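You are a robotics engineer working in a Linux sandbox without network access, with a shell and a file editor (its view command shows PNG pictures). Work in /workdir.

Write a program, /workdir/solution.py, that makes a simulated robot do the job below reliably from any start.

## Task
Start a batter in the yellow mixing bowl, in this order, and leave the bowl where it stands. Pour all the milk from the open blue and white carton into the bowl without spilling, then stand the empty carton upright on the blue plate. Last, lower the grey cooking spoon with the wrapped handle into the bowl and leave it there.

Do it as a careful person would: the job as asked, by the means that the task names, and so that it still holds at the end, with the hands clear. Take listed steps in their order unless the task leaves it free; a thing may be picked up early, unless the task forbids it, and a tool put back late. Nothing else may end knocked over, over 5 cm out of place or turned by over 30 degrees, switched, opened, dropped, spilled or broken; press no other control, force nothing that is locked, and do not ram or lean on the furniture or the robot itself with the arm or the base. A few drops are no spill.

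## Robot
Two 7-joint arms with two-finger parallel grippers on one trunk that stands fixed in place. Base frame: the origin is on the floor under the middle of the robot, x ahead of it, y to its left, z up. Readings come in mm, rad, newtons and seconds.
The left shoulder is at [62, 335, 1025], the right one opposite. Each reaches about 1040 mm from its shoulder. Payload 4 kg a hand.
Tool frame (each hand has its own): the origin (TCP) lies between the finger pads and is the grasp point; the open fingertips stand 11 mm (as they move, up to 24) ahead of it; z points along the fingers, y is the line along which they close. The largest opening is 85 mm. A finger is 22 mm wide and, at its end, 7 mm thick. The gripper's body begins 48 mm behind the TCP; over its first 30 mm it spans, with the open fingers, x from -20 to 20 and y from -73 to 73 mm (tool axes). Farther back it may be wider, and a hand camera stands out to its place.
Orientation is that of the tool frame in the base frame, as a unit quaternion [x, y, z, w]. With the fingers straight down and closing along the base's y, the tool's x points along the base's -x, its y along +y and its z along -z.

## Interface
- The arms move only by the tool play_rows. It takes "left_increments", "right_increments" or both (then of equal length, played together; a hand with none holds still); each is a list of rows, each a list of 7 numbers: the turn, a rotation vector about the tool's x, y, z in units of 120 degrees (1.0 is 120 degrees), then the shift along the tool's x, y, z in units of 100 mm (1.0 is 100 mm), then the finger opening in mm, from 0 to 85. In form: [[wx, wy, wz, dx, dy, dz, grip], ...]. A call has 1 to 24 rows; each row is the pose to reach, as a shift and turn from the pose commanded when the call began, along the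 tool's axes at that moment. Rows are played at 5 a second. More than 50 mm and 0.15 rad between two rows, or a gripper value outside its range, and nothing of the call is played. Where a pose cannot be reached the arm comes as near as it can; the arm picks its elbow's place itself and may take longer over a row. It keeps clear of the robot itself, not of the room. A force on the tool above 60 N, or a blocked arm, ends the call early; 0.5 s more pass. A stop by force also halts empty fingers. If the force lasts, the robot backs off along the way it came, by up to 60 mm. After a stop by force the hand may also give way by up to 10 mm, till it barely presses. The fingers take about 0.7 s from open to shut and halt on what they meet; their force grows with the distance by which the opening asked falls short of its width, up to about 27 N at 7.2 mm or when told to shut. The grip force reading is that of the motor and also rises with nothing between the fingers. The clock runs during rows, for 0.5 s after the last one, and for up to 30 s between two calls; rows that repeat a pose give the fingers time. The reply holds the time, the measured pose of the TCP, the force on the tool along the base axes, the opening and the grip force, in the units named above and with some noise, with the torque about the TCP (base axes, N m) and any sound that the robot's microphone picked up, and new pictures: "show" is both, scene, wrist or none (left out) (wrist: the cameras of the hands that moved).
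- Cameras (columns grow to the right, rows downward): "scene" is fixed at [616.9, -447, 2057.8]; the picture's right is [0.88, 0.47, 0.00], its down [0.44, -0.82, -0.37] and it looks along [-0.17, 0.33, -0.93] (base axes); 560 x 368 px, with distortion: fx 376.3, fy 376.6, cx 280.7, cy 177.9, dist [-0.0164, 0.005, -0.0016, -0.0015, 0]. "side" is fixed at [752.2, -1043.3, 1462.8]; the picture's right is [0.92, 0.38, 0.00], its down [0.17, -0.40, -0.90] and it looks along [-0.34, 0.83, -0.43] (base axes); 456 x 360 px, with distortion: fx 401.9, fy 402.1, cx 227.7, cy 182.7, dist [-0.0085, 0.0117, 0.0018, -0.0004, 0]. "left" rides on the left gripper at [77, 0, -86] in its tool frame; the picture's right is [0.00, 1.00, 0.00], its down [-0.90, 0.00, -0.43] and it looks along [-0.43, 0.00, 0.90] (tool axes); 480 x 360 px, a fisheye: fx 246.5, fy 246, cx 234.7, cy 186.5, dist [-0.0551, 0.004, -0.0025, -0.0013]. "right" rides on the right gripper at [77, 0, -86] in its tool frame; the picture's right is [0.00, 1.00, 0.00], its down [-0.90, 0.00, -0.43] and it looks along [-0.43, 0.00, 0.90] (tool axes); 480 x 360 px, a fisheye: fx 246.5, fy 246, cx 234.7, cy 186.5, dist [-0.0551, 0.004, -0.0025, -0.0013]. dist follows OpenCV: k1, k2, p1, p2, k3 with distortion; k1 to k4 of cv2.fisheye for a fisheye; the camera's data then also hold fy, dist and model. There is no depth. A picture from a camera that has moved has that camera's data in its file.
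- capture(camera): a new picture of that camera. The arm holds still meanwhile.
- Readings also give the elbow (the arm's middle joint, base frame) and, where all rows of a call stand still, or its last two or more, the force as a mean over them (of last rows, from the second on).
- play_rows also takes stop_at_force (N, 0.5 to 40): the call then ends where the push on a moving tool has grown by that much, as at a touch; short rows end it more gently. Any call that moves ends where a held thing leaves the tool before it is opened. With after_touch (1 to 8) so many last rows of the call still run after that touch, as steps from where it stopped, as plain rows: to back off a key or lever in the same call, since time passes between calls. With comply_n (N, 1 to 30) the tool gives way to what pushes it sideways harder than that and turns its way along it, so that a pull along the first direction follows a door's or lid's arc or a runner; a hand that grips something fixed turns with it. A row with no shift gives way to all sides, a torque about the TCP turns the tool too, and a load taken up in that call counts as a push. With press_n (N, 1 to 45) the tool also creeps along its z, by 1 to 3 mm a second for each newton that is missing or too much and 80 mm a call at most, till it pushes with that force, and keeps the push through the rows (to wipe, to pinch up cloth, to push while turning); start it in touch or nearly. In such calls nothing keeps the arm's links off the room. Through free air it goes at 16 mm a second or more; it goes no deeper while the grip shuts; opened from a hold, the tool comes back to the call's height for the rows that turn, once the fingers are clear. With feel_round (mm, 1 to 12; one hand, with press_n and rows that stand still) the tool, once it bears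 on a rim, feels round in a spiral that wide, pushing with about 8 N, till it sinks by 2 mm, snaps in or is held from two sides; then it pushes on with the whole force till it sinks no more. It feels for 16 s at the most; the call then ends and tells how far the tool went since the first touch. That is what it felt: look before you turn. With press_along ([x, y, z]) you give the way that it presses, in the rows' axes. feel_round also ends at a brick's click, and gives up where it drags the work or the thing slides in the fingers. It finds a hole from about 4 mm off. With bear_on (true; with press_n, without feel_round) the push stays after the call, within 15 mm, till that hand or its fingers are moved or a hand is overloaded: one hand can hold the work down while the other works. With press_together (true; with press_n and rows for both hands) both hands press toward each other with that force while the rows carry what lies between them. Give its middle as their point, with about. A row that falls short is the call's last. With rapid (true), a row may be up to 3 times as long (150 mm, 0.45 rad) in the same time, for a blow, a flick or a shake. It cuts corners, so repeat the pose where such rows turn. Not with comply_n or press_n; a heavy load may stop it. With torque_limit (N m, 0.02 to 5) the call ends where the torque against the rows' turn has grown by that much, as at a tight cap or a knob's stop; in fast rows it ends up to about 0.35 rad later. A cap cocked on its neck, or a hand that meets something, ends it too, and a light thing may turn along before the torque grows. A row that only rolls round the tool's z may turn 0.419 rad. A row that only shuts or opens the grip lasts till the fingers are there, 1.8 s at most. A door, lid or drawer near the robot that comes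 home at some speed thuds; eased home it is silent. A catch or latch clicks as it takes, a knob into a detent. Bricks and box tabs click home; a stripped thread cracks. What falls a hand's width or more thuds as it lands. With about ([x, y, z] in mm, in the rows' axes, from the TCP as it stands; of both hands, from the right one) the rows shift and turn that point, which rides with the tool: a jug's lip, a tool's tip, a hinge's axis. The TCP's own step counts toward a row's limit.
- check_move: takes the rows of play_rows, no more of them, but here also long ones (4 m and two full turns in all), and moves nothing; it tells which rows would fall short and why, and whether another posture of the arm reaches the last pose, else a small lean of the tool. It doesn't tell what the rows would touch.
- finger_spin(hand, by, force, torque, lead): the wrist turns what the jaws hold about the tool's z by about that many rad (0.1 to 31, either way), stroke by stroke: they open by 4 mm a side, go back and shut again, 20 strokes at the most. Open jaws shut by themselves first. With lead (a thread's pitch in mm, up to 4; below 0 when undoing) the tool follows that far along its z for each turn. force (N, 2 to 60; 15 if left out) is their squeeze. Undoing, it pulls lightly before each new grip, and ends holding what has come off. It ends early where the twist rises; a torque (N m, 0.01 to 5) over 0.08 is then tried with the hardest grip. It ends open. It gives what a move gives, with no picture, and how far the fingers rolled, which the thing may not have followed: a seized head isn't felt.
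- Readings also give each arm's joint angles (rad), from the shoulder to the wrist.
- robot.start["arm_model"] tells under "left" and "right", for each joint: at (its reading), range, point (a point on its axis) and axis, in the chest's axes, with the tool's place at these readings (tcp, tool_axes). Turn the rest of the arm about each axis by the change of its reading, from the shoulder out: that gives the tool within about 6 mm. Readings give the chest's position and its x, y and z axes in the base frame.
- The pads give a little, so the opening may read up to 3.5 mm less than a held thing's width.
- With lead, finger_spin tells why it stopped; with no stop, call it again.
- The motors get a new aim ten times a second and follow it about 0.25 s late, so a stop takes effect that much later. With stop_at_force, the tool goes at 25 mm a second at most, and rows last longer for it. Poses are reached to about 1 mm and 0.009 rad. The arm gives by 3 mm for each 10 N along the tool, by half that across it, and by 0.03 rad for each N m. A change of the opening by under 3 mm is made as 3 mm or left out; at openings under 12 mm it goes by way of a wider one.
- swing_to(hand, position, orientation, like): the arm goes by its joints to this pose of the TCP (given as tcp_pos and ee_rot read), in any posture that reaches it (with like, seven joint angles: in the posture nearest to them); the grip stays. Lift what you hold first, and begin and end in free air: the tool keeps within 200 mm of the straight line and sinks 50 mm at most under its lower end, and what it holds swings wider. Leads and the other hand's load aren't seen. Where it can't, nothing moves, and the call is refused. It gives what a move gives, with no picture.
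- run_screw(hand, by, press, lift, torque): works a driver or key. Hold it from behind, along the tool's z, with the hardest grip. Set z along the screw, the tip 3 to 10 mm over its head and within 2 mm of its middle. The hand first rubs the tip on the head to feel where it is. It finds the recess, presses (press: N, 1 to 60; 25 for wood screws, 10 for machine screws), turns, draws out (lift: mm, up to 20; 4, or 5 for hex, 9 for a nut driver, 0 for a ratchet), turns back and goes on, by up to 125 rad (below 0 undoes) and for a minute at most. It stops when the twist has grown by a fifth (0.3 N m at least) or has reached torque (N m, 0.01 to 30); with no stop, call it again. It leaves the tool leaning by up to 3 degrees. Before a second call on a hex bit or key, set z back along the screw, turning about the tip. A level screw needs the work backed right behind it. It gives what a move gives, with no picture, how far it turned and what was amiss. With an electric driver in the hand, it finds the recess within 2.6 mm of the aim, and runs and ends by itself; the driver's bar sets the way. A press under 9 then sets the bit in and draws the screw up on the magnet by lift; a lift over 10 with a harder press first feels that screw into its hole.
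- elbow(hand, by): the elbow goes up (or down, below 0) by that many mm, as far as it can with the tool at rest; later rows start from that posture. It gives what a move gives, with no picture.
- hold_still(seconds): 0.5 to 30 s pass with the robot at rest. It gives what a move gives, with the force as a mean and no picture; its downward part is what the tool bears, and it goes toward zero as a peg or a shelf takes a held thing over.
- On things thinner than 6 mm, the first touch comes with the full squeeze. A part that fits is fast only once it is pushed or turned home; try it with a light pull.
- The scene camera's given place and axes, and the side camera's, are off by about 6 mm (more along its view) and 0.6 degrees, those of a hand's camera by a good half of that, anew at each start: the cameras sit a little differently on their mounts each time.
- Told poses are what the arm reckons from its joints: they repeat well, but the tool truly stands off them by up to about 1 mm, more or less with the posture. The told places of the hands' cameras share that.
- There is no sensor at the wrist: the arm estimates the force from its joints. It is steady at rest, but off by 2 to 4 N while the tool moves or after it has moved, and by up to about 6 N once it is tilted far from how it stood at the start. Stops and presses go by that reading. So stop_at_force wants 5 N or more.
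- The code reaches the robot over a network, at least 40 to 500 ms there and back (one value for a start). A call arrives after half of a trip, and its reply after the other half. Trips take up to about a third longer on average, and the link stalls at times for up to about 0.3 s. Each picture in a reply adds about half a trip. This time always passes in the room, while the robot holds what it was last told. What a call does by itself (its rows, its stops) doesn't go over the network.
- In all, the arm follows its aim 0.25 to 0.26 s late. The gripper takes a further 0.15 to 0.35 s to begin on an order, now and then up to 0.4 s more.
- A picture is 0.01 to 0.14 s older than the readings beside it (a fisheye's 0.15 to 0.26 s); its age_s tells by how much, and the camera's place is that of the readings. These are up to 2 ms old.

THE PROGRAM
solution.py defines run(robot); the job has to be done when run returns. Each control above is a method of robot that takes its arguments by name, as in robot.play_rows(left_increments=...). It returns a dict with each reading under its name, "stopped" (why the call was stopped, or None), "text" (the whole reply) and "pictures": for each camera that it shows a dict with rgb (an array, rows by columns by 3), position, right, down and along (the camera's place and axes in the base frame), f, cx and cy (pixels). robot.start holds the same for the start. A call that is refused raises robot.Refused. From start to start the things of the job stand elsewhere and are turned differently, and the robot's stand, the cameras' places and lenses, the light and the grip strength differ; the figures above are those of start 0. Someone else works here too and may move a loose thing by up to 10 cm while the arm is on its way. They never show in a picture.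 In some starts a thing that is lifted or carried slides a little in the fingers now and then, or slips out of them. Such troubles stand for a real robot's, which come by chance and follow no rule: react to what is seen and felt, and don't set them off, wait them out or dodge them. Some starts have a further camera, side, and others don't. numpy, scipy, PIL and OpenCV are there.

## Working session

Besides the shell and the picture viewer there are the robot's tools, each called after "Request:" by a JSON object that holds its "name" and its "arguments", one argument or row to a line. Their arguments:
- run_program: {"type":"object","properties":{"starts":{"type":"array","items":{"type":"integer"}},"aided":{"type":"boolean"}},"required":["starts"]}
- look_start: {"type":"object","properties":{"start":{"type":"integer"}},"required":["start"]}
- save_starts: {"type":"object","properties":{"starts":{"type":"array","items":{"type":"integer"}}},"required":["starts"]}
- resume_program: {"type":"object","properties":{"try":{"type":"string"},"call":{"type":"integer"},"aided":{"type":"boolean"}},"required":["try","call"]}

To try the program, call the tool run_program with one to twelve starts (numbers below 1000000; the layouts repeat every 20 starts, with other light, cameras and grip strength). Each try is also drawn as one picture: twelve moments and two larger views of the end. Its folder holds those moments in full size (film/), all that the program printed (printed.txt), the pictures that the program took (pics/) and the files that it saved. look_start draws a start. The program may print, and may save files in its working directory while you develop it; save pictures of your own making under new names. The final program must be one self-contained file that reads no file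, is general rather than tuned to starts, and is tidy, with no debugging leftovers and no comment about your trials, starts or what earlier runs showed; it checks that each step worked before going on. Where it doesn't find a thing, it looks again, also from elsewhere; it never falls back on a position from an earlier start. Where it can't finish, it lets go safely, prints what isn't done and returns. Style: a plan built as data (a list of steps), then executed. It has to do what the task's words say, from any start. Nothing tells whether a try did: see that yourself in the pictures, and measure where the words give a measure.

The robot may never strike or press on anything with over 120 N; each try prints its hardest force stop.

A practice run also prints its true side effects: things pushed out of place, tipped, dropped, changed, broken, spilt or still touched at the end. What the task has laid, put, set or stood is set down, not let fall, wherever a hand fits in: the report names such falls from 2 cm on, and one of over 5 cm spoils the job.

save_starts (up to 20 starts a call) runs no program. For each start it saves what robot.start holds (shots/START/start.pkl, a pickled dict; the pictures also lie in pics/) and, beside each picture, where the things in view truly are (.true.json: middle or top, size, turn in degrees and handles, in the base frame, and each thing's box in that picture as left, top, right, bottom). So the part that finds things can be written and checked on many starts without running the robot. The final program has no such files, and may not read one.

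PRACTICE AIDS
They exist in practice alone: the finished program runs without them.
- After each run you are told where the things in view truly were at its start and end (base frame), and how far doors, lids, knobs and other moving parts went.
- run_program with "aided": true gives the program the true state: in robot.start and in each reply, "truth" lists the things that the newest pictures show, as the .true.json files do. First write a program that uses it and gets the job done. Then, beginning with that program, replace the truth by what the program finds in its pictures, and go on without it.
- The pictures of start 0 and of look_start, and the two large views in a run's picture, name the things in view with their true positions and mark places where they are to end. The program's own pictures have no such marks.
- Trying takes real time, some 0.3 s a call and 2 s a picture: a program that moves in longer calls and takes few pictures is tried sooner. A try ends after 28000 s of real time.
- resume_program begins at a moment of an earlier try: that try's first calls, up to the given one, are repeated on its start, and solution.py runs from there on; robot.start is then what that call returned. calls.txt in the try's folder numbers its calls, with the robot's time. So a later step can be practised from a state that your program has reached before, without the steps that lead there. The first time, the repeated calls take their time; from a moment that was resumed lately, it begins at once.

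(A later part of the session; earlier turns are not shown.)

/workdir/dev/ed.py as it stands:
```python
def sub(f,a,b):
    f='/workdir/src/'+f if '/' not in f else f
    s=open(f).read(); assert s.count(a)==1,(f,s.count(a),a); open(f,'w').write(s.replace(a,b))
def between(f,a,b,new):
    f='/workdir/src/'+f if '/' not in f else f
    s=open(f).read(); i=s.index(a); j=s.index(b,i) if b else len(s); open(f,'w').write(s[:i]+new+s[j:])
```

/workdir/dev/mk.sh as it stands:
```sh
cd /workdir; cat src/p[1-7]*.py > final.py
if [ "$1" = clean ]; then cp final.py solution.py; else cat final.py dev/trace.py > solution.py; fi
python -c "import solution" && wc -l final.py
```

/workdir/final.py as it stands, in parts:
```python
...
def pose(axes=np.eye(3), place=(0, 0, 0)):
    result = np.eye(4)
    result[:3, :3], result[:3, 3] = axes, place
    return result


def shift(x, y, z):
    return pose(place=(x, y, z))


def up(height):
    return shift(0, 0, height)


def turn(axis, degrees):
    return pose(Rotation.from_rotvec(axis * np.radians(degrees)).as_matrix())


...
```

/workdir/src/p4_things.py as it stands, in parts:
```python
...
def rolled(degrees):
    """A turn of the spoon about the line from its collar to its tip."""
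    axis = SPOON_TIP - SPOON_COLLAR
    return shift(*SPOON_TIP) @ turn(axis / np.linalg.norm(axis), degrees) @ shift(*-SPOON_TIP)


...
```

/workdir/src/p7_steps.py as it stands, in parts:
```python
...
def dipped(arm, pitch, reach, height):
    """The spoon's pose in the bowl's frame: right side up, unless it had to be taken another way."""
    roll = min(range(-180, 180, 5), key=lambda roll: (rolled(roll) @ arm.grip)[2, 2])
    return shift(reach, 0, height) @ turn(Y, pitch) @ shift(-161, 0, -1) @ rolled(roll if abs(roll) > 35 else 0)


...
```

View /workdir/runs/020_start23/film.png

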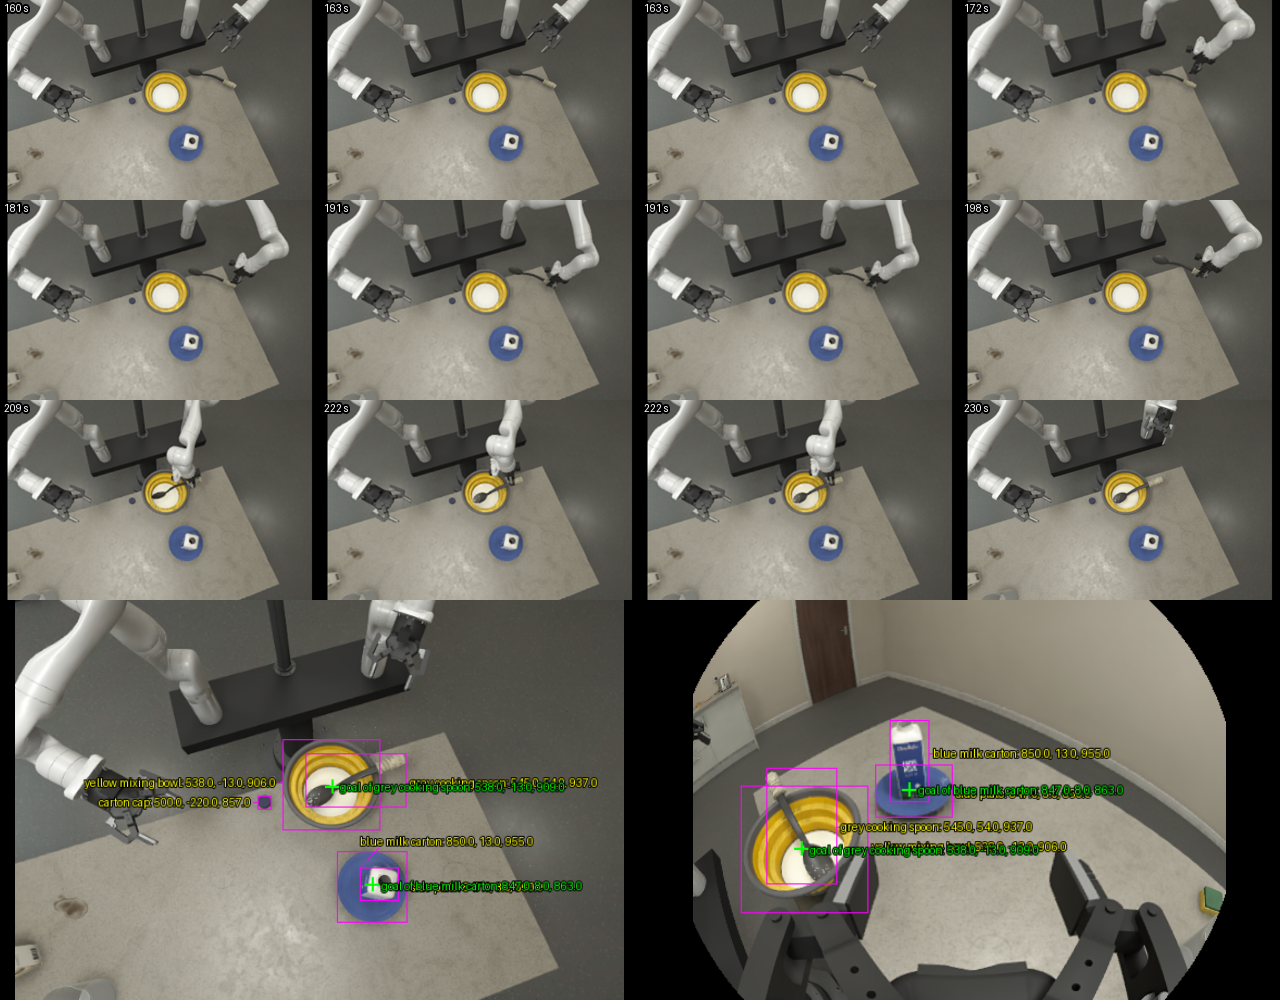

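```bash
cd /workdir; for f in runs/017_*/trace.txt; do echo $f; grep -A0 -E "lay_spoon play_|TRUTH moved bowl" $f | cut -c1-95; done
```

```text
runs/017_start19/trace.txt
 143.6 lay_spoon play_ l [ 536  164 1008] w35.9 F[0.0, -1.1, 0.7]  el [ 290  260 1370] [ 0.3  0
 145.3 lay_spoon play_ l [536 151 999] w35.9 F[1.3, 0.7, 0.5]  el [ 291  262 1370] [ 0.3  0.6 -
 147.4 lay_spoon play_ l [536 155 987] w35.9 F[1.7, 1.1, 2.1]  el [ 291  271 1372] [ 0.3  0.6 -
runs/017_start20/trace.txt
 135.7 lay_spoon play_ l [ 489  164 1006] w35.4 F[-0.1, -0.6, 0.6]  el [ 263  287 1391] [ 0.2  
 137.5 lay_spoon play_ l [488 152 997] w35.4 F[0.9, 3.0, 2.3]  el [ 266  287 1389] [ 0.2  0.5 -
 139.4 lay_spoon play_ l [489 154 988] w35.4 F[-0.5, 1.8, 6.3]  el [ 262  296 1392] [ 0.2  0.5 
runs/017_start21/trace.txt
 146.0 lay_spoon play_ l [ 538  114 1009] w35.2 F[0.6, -1.2, -2.2]  el [ 296  229 1358] [ 0.4  
 147.9 lay_spoon play_ l [ 539  100 1000] w35.2 F[-0.7, -0.3, 0.0]  el [ 299  229 1356] [ 0.4  
 150.1 lay_spoon play_ l [538 105 988] w35.2 F[0.7, -0.9, -0.8]  el [ 296  241 1361] [ 0.4  0.6
runs/017_start22/trace.txt
 147.2 lay_spoon play_ l [ 538  114 1010] w36.0 F[-0.2, 1.3, 1.0]  el [ 296  226 1357] [ 0.4  0
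 149.0 lay_spoon play_ l [537 100 999] w36.0 F[0.8, 2.6, 0.2]  el [ 299  224 1354] [ 0.4  0.7 -
 151.1 lay_spoon play_ l [538 103 990] w36.0 F[-0.1, -0.2, 6.1]  el [ 296  237 1360] [ 0.4  0.7
runs/017_start23/trace.txt
runs/017_start24/trace.txt
 239.5 lay_spoon play_ l [ 584  113 1011] w34.4 F[-0.8, 0.1, -0.8]  el [ 353  293 1325] [ 0.2  
 241.4 lay_spoon play_ l [ 584   99 1002] w34.4 F[-0.6, 3.8, 0.4]  el [ 357  290 1320] [ 0.2  0
 243.4 lay_spoon play_ l [582 104 990] w34.4 F[-1.1, 2.8, 1.9]  el [ 356  307 1323] [ 0.1  0.8 
runs/017_start25/trace.txt
 160.6 lay_spoon play_ l [ 538  166 1006] w35.6 F[-1.5, 0.0, 0.8]  el [ 288  259 1371] [ 0.3  0
 162.5 lay_spoon play_ l [539 152 998] w35.6 F[0.2, 0.9, 1.8]  el [ 291  256 1369] [ 0.3  0.6 -
 164.9 lay_spoon play_ l [538 157 989] w35.6 F[-0.3, 0.4, 8.7]  el [ 287  269 1374] [ 0.3  0.6 
runs/017_start26/trace.txt
 132.9 lay_spoon play_ l [ 487  164 1010] w36.0 F[1.1, 0.1, 0.1]  el [ 274  292 1385] [ 0.2  0.
 134.7 lay_spoon play_ l [ 487  151 1001] w36.0 F[0.0, 2.1, 1.8]  el [ 276  290 1384] [ 0.2  0.
 136.7 lay_spoon play_ l [486 154 990] w36.0 F[0.2, 2.0, 5.8]  el [ 276  305 1385] [ 0.1  0.6 -
runs/017_start27/trace.txt
 143.4 lay_spoon play_ l [ 537  214 1009] w35.9 F[0.7, -0.4, -0.9]  el [ 281  293 1381] [ 0.2  
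 145.2 lay_spoon play_ l [ 538  200 1001] w35.9 F[0.5, 2.9, 0.9]  el [ 285  291 1378] [ 0.2  0.
 147.5 lay_spoon play_ l [537 203 990] w35.9 F[-0.1, 1.0, 6.5]  el [ 283  301 1381] [ 0.2  0.6 
runs/017_start33/trace.txt
 158.5 lay_spoon play_ l [ 537  114 1010] w35.7 F[1.5, 0.8, 1.4]  el [ 302  237 1356] [ 0.4  0.
 160.4 lay_spoon play_ l [ 538  101 1000] w35.7 F[1.3, 2.0, 2.2]  el [ 306  235 1352] [ 0.4  0.
 162.6 lay_spoon play_ l [538 105 990] w35.7 F[2.6, 2.4, 8.1]  el [ 304  248 1358] [ 0.3  0.7 -
runs/017_start36/trace.txt
 154.9 lay_spoon play_ l [ 490  113 1010] w35.6 F[-0.2, 0.4, 0.3]  el [ 284  255 1373] [ 0.3  0
 156.8 lay_spoon play_ l [ 490  100 1002] w35.6 F[-0.1, 3.4, 1.1]  el [ 287  254 1371] [ 0.3  0
 159.2 lay_spoon play_ l [490 104 991] w35.6 F[-1.7, 1.0, 6.8]  el [ 287  270 1374] [ 0.3  0.6 
runs/017_start8/trace.txt
 154.8 lay_spoon play_ l [ 538  214 1009] w36.0 F[-0.1, -0.7, 0.1]  el [ 284  300 1380] [ 0.2  
 156.7 lay_spoon play_ l [ 538  199 1001] w35.7 F[-0.2, 2.2, -0.4]  el [ 288  301 1377] [ 0.2  
 159.0 lay_spoon play_ l [538 204 990] w35.7 F[0.2, 0.4, 5.0]  el [ 285  311 1380] [ 0.1  0.6 -
```

```bash
cd /workdir; python - <<'E'
import sys; sys.path.insert(0,'dev')
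from ed import *
between('p7_steps.py','def dipped','def lay_spoon','''def dipped(arm, pitch, reach, height):
    """The spoon's pose in the bowl's frame: right side up, unless it had to be taken another way."""
    roll = min(range(-180, 180, 5), key=lambda roll: (rolled(roll) @ arm.grip)[2, 2])
    lie = up(7 * abs(np.sin(np.radians(roll)))) @ rolled(roll) if abs(roll) > 35 else pose()
    return shift(reach, 0, height) @ turn(Y, pitch) @ shift(-161, 0, -1) @ lie


''')
E
bash dev/mk.sh
```

```text
1040 final.py
```

Request:
{"name": "run_program", "arguments": {
  "starts": [23,24,16,13,28,29,30,31,32,34,35,37],
  "aided": true
}}

```text
start 23: the program ran to its end; ended at 181 s after 113 calls; force stops 0; side effects: none; picture: runs/021_start23/film.png
truly, at the start (base frame, mm): blue milk carton middle [830.0, -247.0, 948.0], turned -36.0 degrees; yellow mixing bowl middle [538.0, -11.0, 906.0], turned 90.0 degrees; side plate middle [847.0, 8.0, 860.0], turned -39.0 degrees; grey cooking spoon middle [588.0, 258.0, 868.0], turned -112.0 degrees; carton cap middle [500.0, -220.0, 857.0], turned 90.0 degrees
truly, at the end (base frame, mm): blue milk carton middle [851.0, 13.0, 955.0], turned -32.0 degrees; yellow mixing bowl middle [538.0, -14.0, 906.0], turned 90.0 degrees; side plate middle [847.0, 8.0, 860.0], turned -40.0 degrees; grey cooking spoon middle [538.0, 52.0, 935.0], turned -91.0 degrees; carton cap middle [500.0, -220.0, 857.0], turned 90.0 degrees
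truly, parts that move: middle shallow island drawer slides from 0 (shut) to 430 (open) mm: 0 at the start, 0 to 0 on the way, 0 at the end; left shallow island drawer slides from 0 (shut) to 430 (open) mm: 0 at the start, 0 to 0 on the way, 0 at the end
The milk and the spoon are in the bowl, and the carton stands on the plate.

start 24: the program ran to its end; ended at 161 s after 114 calls; force stops 0; side effects: none; picture: runs/021_start24/film.png
truly, at the start (base frame, mm): blue milk carton middle [592.0, -442.0, 948.0], turned 16.0 degrees; yellow mixing bowl middle [588.0, -61.0, 906.0], turned 90.0 degrees; side plate middle [954.0, -80.0, 860.0], turned 106.0 degrees; grey cooking spoon middle [638.0, 208.0, 868.0], turned -112.0 degrees; carton cap middle [550.0, -270.0, 857.0], turned 90.0 degrees
truly, at the end (base frame, mm): blue milk carton middle [951.0, -82.0, 955.0], turned 39.0 degrees; yellow mixing bowl middle [588.0, -67.0, 906.0], turned 90.0 degrees; side plate middle [954.0, -80.0, 860.0], turned 106.0 degrees; grey cooking spoon middle [586.0, 0.0, 935.0], turned -90.0 degrees; carton cap middle [550.0, -270.0, 857.0], turned 90.0 degrees
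truly, parts that move: middle shallow island drawer slides from 0 (shut) to 430 (open) mm: 0 at the start, 0 to 0 on the way, 0 at the end; left shallow island drawer slides from 0 (shut) to 430 (open) mm: 0 at the start, 0 to 0 on the way, 0 at the end
The milk and the spoon are in the bowl, and the carton stands on the plate.

start 16: the program crashed; ended at 60 s after 36 calls; force stops 1, the hardest at 66 N; side effects: none; picture: runs/021_start16/film.png
truly, at the start (base frame, mm): blue milk carton middle [681.0, -305.0, 948.0], turned -59.0 degrees; yellow mixing bowl middle [488.0, -61.0, 906.0], turned 90.0 degrees; side plate middle [889.0, -64.0, 860.0], turned -97.0 degrees; grey cooking spoon middle [538.0, 208.0, 868.0], turned -112.0 degrees
truly, at the end (base frame, mm): blue milk carton middle [638.0, -328.0, 948.0], turned -58.0 degrees; yellow mixing bowl middle [488.0, -61.0, 906.0], turned 90.0 degrees; side plate middle [889.0, -64.0, 860.0], turned -97.0 degrees; grey cooking spoon middle [538.0, 208.0, 868.0], turned -112.0 degrees; carton cap middle [450.0, -270.0, 857.0], turned 90.0 degrees
truly, parts that move: middle shallow island drawer slides from 0 (shut) to 430 (open) mm: 0 at the start, 0 to 0 on the way, 0 at the end; left shallow island drawer slides from 0 (shut) to 430 (open) mm: 0 at the start, 0 to 0 on the way, 0 at the end
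^^^^^^^
  File "solution.py", line 1037, in run
    if not carry_out(kitchen, step):
           ~~~~~~~~~^^^^^^^^^^^^^^^
  File "solution.py", line 1028, in carry_out
    kitchen.make_safe()
    ~~~~~~~~~~~~~~~~~^^
  File "solution.py", line 793, in make_safe
    self.set_down(arm, self.seen[arm.held])
                       ~~~~~~~~~^^^^^^^^^^
KeyError: Thing(name='carton', shape=<function carton_shape at 0x7fadd8793420>, pattern=<function carton_pattern at 0x7fadd8793740>, level=185, cell=4, yaws=range(0, 90, 15), twist=8, body=array([[-37. , -37. ,   0. ],
       [-37. , -37. ,  12.5],
       [-37. , -37. ,  25. ],
       [-37. , -37. ,  37.5],
       [-37. , -37. ,  50. ],
       [-37. , -37. ,  62.5],
       [-37. , -37. ,  75. ],
       [-37. , -37. ,  87.5],
       [-37. , -37. , 100. ],
       [-37. , -37. , 112.5],
       [-37. , -37. , 125. ],
       [-37. , -37. , 137.5],
       [-37. , -37. , 150. ],
       [-37. , -37. , 162.5],
       [-37. , -37. , 175. ],
       [-37. ,  37. ,   0. ],
       [-37. ,  37. ,  12.5],
       [-37. ,  37. ,  25. ],
       [-37. ,  37. ,  37.5],
       [-37. ,  37. ,  50. ],
       [-37. ,  37. ,  62.5],
       [-37. ,  37. ,  75. ],
       [-37. ,  37. ,  87.5],
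       [-37. ,  37. , 100. ],
       [-37. ,  37. , 112.5],
       [-37. ,  37. , 125. ],
       [-37. ,  37. , 137.5],
       [-37. ,  37. , 150. ],
       [-37. ,  37. , 162.5],
       [-37. ,  37. , 175. ],
       [ 37. , -37. ,   0. ],
       [ 37. , -37. ,  12.5],
       [ 37. , -37. ,  25. ],
       [ 37. , -37. ,  37.5],
       [ 37. , -37. ,  50. ],
       [ 37. , -37. ,  62.5],
       [ 37. , -37. ,  75. ],
       [ 37. , -37. ,  87.5],
       [ 37. , -37. , 100. ],
       [ 37. , -37. , 112.5],
       [ 37. , -37. , 125. ],
       [ 37. , -37. , 137.5],
       [ 37. , -37. , 150. ],
       [ 37. , -37. , 162.5],
       [ 37. , -37. , 175. ],
       [ 37. ,  37. ,   0. ],
       [ 37. ,  37. ,  12.5],
       [ 37. ,  37. ,  25. ],
       [ 37. ,  37. ,  37.5],
       [ 37. ,  37. ,  50. ],
       [ 37. ,  37. ,  62.5],
       [ 37. ,  37. ,  75. ],
       [ 37. ,  37. ,  87.5],
       [ 37. ,  37. , 100. ],
       [ 37. ,  37. , 112.5],
       [ 37. ,  37. , 125. ],
       [ 37. ,  37. , 137.5],
       [ 37. ,  37. , 150. ],
       [ 37. ,  37. , 162.5],
       [ 37. ,  37. , 175. ],
       [-17. , -17. , 197. ],
       [-17. ,  17. , 197. ],
       [ 17. , -17. , 197. ],
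       [ 17. ,  17. , 197. ]]), widths=(64, 80), play=(4, 1, 7, 0, 4, 3))

start 13: the program ran to its end; ended at 200 s after 142 calls; force stops 0; side effects: none; picture: runs/021_start13/film.png
truly, at the start (base frame, mm): blue milk carton middle [808.0, -428.0, 948.0], turned 10.0 degrees; yellow mixing bowl middle [538.0, -61.0, 906.0], turned 90.0 degrees; side plate middle [826.0, -90.0, 860.0], turned -152.0 degrees; grey cooking spoon middle [588.0, 208.0, 868.0], turned -112.0 degrees
truly, at the end (base frame, mm): blue milk carton middle [823.0, -88.0, 955.0], turned 54.0 degrees; yellow mixing bowl middle [538.0, -64.0, 906.0], turned 90.0 degrees; side plate middle [826.0, -90.0, 860.0], turned -152.0 degrees; grey cooking spoon middle [537.0, 1.0, 940.0], turned -90.0 degrees; carton cap middle [500.0, -270.0, 857.0], turned 90.0 degrees
truly, parts that move: middle shallow island drawer slides from 0 (shut) to 430 (open) mm: 0 at the start, 0 to 0 on the way, 0 at the end; left shallow island drawer slides from 0 (shut) to 430 (open) mm: 0 at the start, 0 to 0 on the way, 0 at the end
Trying to take the spoon: the spoon slid in the fingers.
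The milk and the spoon are in the bowl, and the carton stands on the plate.

start 28: the program ran to its end; ended at 184 s after 114 calls; force stops 0; side effects: none; picture: runs/021_start28/film.png
truly, at the start (base frame, mm): blue milk carton middle [753.0, -359.0, 948.0], turned -98.0 degrees; yellow mixing bowl middle [538.0, 39.0, 906.0], turned 90.0 degrees; side plate middle [874.0, 54.0, 860.0], turned -149.0 degrees; grey cooking spoon middle [588.0, 308.0, 868.0], turned -112.0 degrees
truly, at the end (base frame, mm): blue milk carton middle [872.0, 56.0, 955.0], turned -39.0 degrees; yellow mixing bowl middle [538.0, 35.0, 906.0], turned 90.0 degrees; side plate middle [874.0, 54.0, 860.0], turned -149.0 degrees; grey cooking spoon middle [539.0, 102.0, 937.0], turned -89.0 degrees; carton cap middle [500.0, -170.0, 857.0], turned 90.0 degrees
truly, parts that move: middle shallow island drawer slides from 0 (shut) to 430 (open) mm: 0 at the start, 0 to 0 on the way, 0 at the end; left shallow island drawer slides from 0 (shut) to 430 (open) mm: 0 at the start, 0 to 0 on the way, 0 at the end
The milk and the spoon are in the bowl, and the carton stands on the plate.

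start 29: the program ran to its end; ended at 195 s after 114 calls; force stops 0; side effects: none; picture: runs/021_start29/film.png
truly, at the start (base frame, mm): blue milk carton middle [536.0, -489.0, 948.0], turned 32.0 degrees; yellow mixing bowl middle [538.0, -61.0, 906.0], turned 90.0 degrees; side plate middle [828.0, -329.0, 860.0], turned 58.0 degrees; grey cooking spoon middle [588.0, 208.0, 868.0], turned -112.0 degrees; carton cap middle [500.0, -270.0, 857.0], turned 90.0 degrees
truly, at the end (base frame, mm): blue milk carton middle [829.0, -334.0, 955.0], turned 26.0 degrees; yellow mixing bowl middle [538.0, -63.0, 906.0], turned 90.0 degrees; side plate middle [828.0, -329.0, 860.0], turned 58.0 degrees; grey cooking spoon middle [537.0, 2.0, 935.0], turned -91.0 degrees; carton cap middle [500.0, -270.0, 857.0], turned 90.0 degrees
truly, parts that move: middle shallow island drawer slides from 0 (shut) to 430 (open) mm: 0 at the start, 0 to 0 on the way, 0 at the end; left shallow island drawer slides from 0 (shut) to 430 (open) mm: 0 at the start, 0 to 0 on the way, 0 at the end
The milk and the spoon are in the bowl, and the carton stands on the plate.

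start 30: the program ran to its end; ended at 193 s after 119 calls; force stops 0; side effects: none; picture: runs/021_start30/film.png
truly, at the start (base frame, mm): blue milk carton middle [525.0, -456.0, 948.0], turned 85.0 degrees; yellow mixing bowl middle [538.0, -11.0, 906.0], turned 90.0 degrees; side plate middle [734.0, -440.0, 860.0], turned -91.0 degrees; grey cooking spoon middle [588.0, 258.0, 868.0], turned -112.0 degrees; carton cap middle [500.0, -220.0, 857.0], turned 90.0 degrees
truly, at the end (base frame, mm): blue milk carton middle [735.0, -448.0, 955.0], turned 22.0 degrees; yellow mixing bowl middle [538.0, -14.0, 906.0], turned 90.0 degrees; side plate middle [734.0, -440.0, 860.0], turned -91.0 degrees; grey cooking spoon middle [539.0, 54.0, 937.0], turned -90.0 degrees; carton cap middle [500.0, -220.0, 857.0], turned 90.0 degrees
truly, parts that move: middle shallow island drawer slides from 0 (shut) to 430 (open) mm: 0 at the start, 0 to 0 on the way, 0 at the end; left shallow island drawer slides from 0 (shut) to 430 (open) mm: 0 at the start, 0 to 0 on the way, 0 at the end
The milk and the spoon are in the bowl, and the carton stands on the plate.

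start 31: the program ran to its end; ended at 295 s after 167 calls; force stops 0; side effects: none; picture: runs/021_start31/film.png
truly, at the start (base frame, mm): blue milk carton middle [531.0, -502.0, 948.0], turned -114.0 degrees; yellow mixing bowl middle [538.0, -11.0, 906.0], turned 90.0 degrees; side plate middle [878.0, -377.0, 860.0], turned -35.0 degrees; grey cooking spoon middle [588.0, 258.0, 868.0], turned -112.0 degrees; carton cap middle [500.0, -220.0, 857.0], turned 90.0 degrees
truly, at the end (base frame, mm): blue milk carton middle [874.0, -370.0, 955.0], turned -155.0 degrees; yellow mixing bowl middle [538.0, -16.0, 906.0], turned 90.0 degrees; side plate middle [878.0, -377.0, 860.0], turned -35.0 degrees; grey cooking spoon middle [537.0, 50.0, 935.0], turned -91.0 degrees; carton cap middle [500.0, -220.0, 857.0], turned 90.0 degrees
truly, parts that move: middle shallow island drawer slides from 0 (shut) to 430 (open) mm: 0 at the start, 0 to 0 on the way, 0 at the end; left shallow island drawer slides from 0 (shut) to 430 (open) mm: 0 at the start, 0 to 0 on the way, 0 at the end
Trying to take the carton: the carton slid in the fingers.
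Trying to take the carton: the carton slid in the fingers.
The milk and the spoon are in the bowl, and the carton stands on the plate.

start 32: the program ran to its end; ended at 155 s after 114 calls; force stops 0; side effects: none; picture: runs/021_start32/film.png
truly, at the start (base frame, mm): blue milk carton middle [653.0, -302.0, 948.0], turned -113.0 degrees; yellow mixing bowl middle [588.0, 39.0, 906.0], turned 90.0 degrees; side plate middle [953.0, -93.0, 860.0], turned -54.0 degrees; grey cooking spoon middle [638.0, 308.0, 868.0], turned -112.0 degrees
truly, at the end (base frame, mm): blue milk carton middle [950.0, -91.0, 955.0], turned -140.0 degrees; yellow mixing bowl middle [588.0, 37.0, 906.0], turned 90.0 degrees; side plate middle [953.0, -93.0, 860.0], turned -54.0 degrees; grey cooking spoon middle [589.0, 104.0, 937.0], turned -88.0 degrees; carton cap middle [550.0, -170.0, 857.0], turned 90.0 degrees
truly, parts that move: middle shallow island drawer slides from 0 (shut) to 430 (open) mm: 0 at the start, 0 to 0 on the way, 0 at the end; left shallow island drawer slides from 0 (shut) to 430 (open) mm: 0 at the start, 0 to 0 on the way, 0 at the end
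The milk and the spoon are in the bowl, and the carton stands on the plate.

start 34: the program ran to its end; ended at 159 s after 114 calls; force stops 0; side effects: none; picture: runs/021_start34/film.png
truly, at the start (base frame, mm): blue milk carton middle [646.0, -481.0, 948.0], turned 39.0 degrees; yellow mixing bowl middle [538.0, -61.0, 906.0], turned 90.0 degrees; side plate middle [891.0, -278.0, 860.0], turned 98.0 degrees; grey cooking spoon middle [588.0, 208.0, 868.0], turned -112.0 degrees
truly, at the end (base frame, mm): blue milk carton middle [887.0, -275.0, 955.0], turned 29.0 degrees; yellow mixing bowl middle [538.0, -65.0, 906.0], turned 89.0 degrees; side plate middle [891.0, -278.0, 860.0], turned 98.0 degrees; grey cooking spoon middle [540.0, 1.0, 937.0], turned -88.0 degrees; carton cap middle [500.0, -270.0, 857.0], turned 90.0 degrees
truly, parts that move: middle shallow island drawer slides from 0 (shut) to 430 (open) mm: 0 at the start, 0 to 0 on the way, 0 at the end; left shallow island drawer slides from 0 (shut) to 430 (open) mm: 0 at the start, 0 to 0 on the way, 0 at the end
The milk and the spoon are in the bowl, and the carton stands on the plate.

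start 35: the program ran to its end; ended at 185 s after 113 calls; force stops 0; side effects: none; picture: runs/021_start35/film.png
truly, at the start (base frame, mm): blue milk carton middle [549.0, -392.0, 948.0], turned 26.0 degrees; yellow mixing bowl middle [538.0, -61.0, 906.0], turned 90.0 degrees; side plate middle [813.0, -174.0, 860.0], turned -175.0 degrees; grey cooking spoon middle [588.0, 208.0, 868.0], turned -112.0 degrees
truly, at the end (base frame, mm): blue milk carton middle [819.0, -174.0, 955.0], turned 38.0 degrees; yellow mixing bowl middle [538.0, -66.0, 906.0], turned 90.0 degrees; side plate middle [813.0, -174.0, 860.0], turned -175.0 degrees; grey cooking spoon middle [537.0, 0.0, 935.0], turned -90.0 degrees; carton cap middle [500.0, -270.0, 857.0], turned 90.0 degrees
truly, parts that move: middle shallow island drawer slides from 0 (shut) to 430 (open) mm: 0 at the start, 0 to 0 on the way, 0 at the end; left shallow island drawer slides from 0 (shut) to 430 (open) mm: 0 at the start, 0 to 0 on the way, 0 at the end
The milk and the spoon are in the bowl, and the carton stands on the plate.

start 37: the program ran to its end; ended at 182 s after 114 calls; force stops 0; side effects: none; picture: runs/021_start37/film.png
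truly, at the start (base frame, mm): blue milk carton middle [588.0, -364.0, 948.0], turned 155.0 degrees; yellow mixing bowl middle [538.0, 39.0, 906.0], turned 90.0 degrees; side plate middle [919.0, -367.0, 860.0], turned 47.0 degrees; grey cooking spoon middle [588.0, 308.0, 868.0], turned -112.0 degrees; carton cap middle [500.0, -170.0, 857.0], turned 90.0 degrees
truly, at the end (base frame, mm): blue milk carton middle [909.0, -359.0, 955.0], turned 114.0 degrees; yellow mixing bowl middle [538.0, 35.0, 906.0], turned 90.0 degrees; side plate middle [919.0, -367.0, 860.0], turned 47.0 degrees; grey cooking spoon middle [538.0, 103.0, 937.0], turned -89.0 degrees; carton cap middle [500.0, -170.0, 857.0], turned 90.0 degrees
truly, parts that move: middle shallow island drawer slides from 0 (shut) to 430 (open) mm: 0 at the start, 0 to 0 on the way, 0 at the end; left shallow island drawer slides from 0 (shut) to 430 (open) mm: 0 at the start, 0 to 0 on the way, 0 at the end
The milk and the spoon are in the bowl, and the carton stands on the plate.
```

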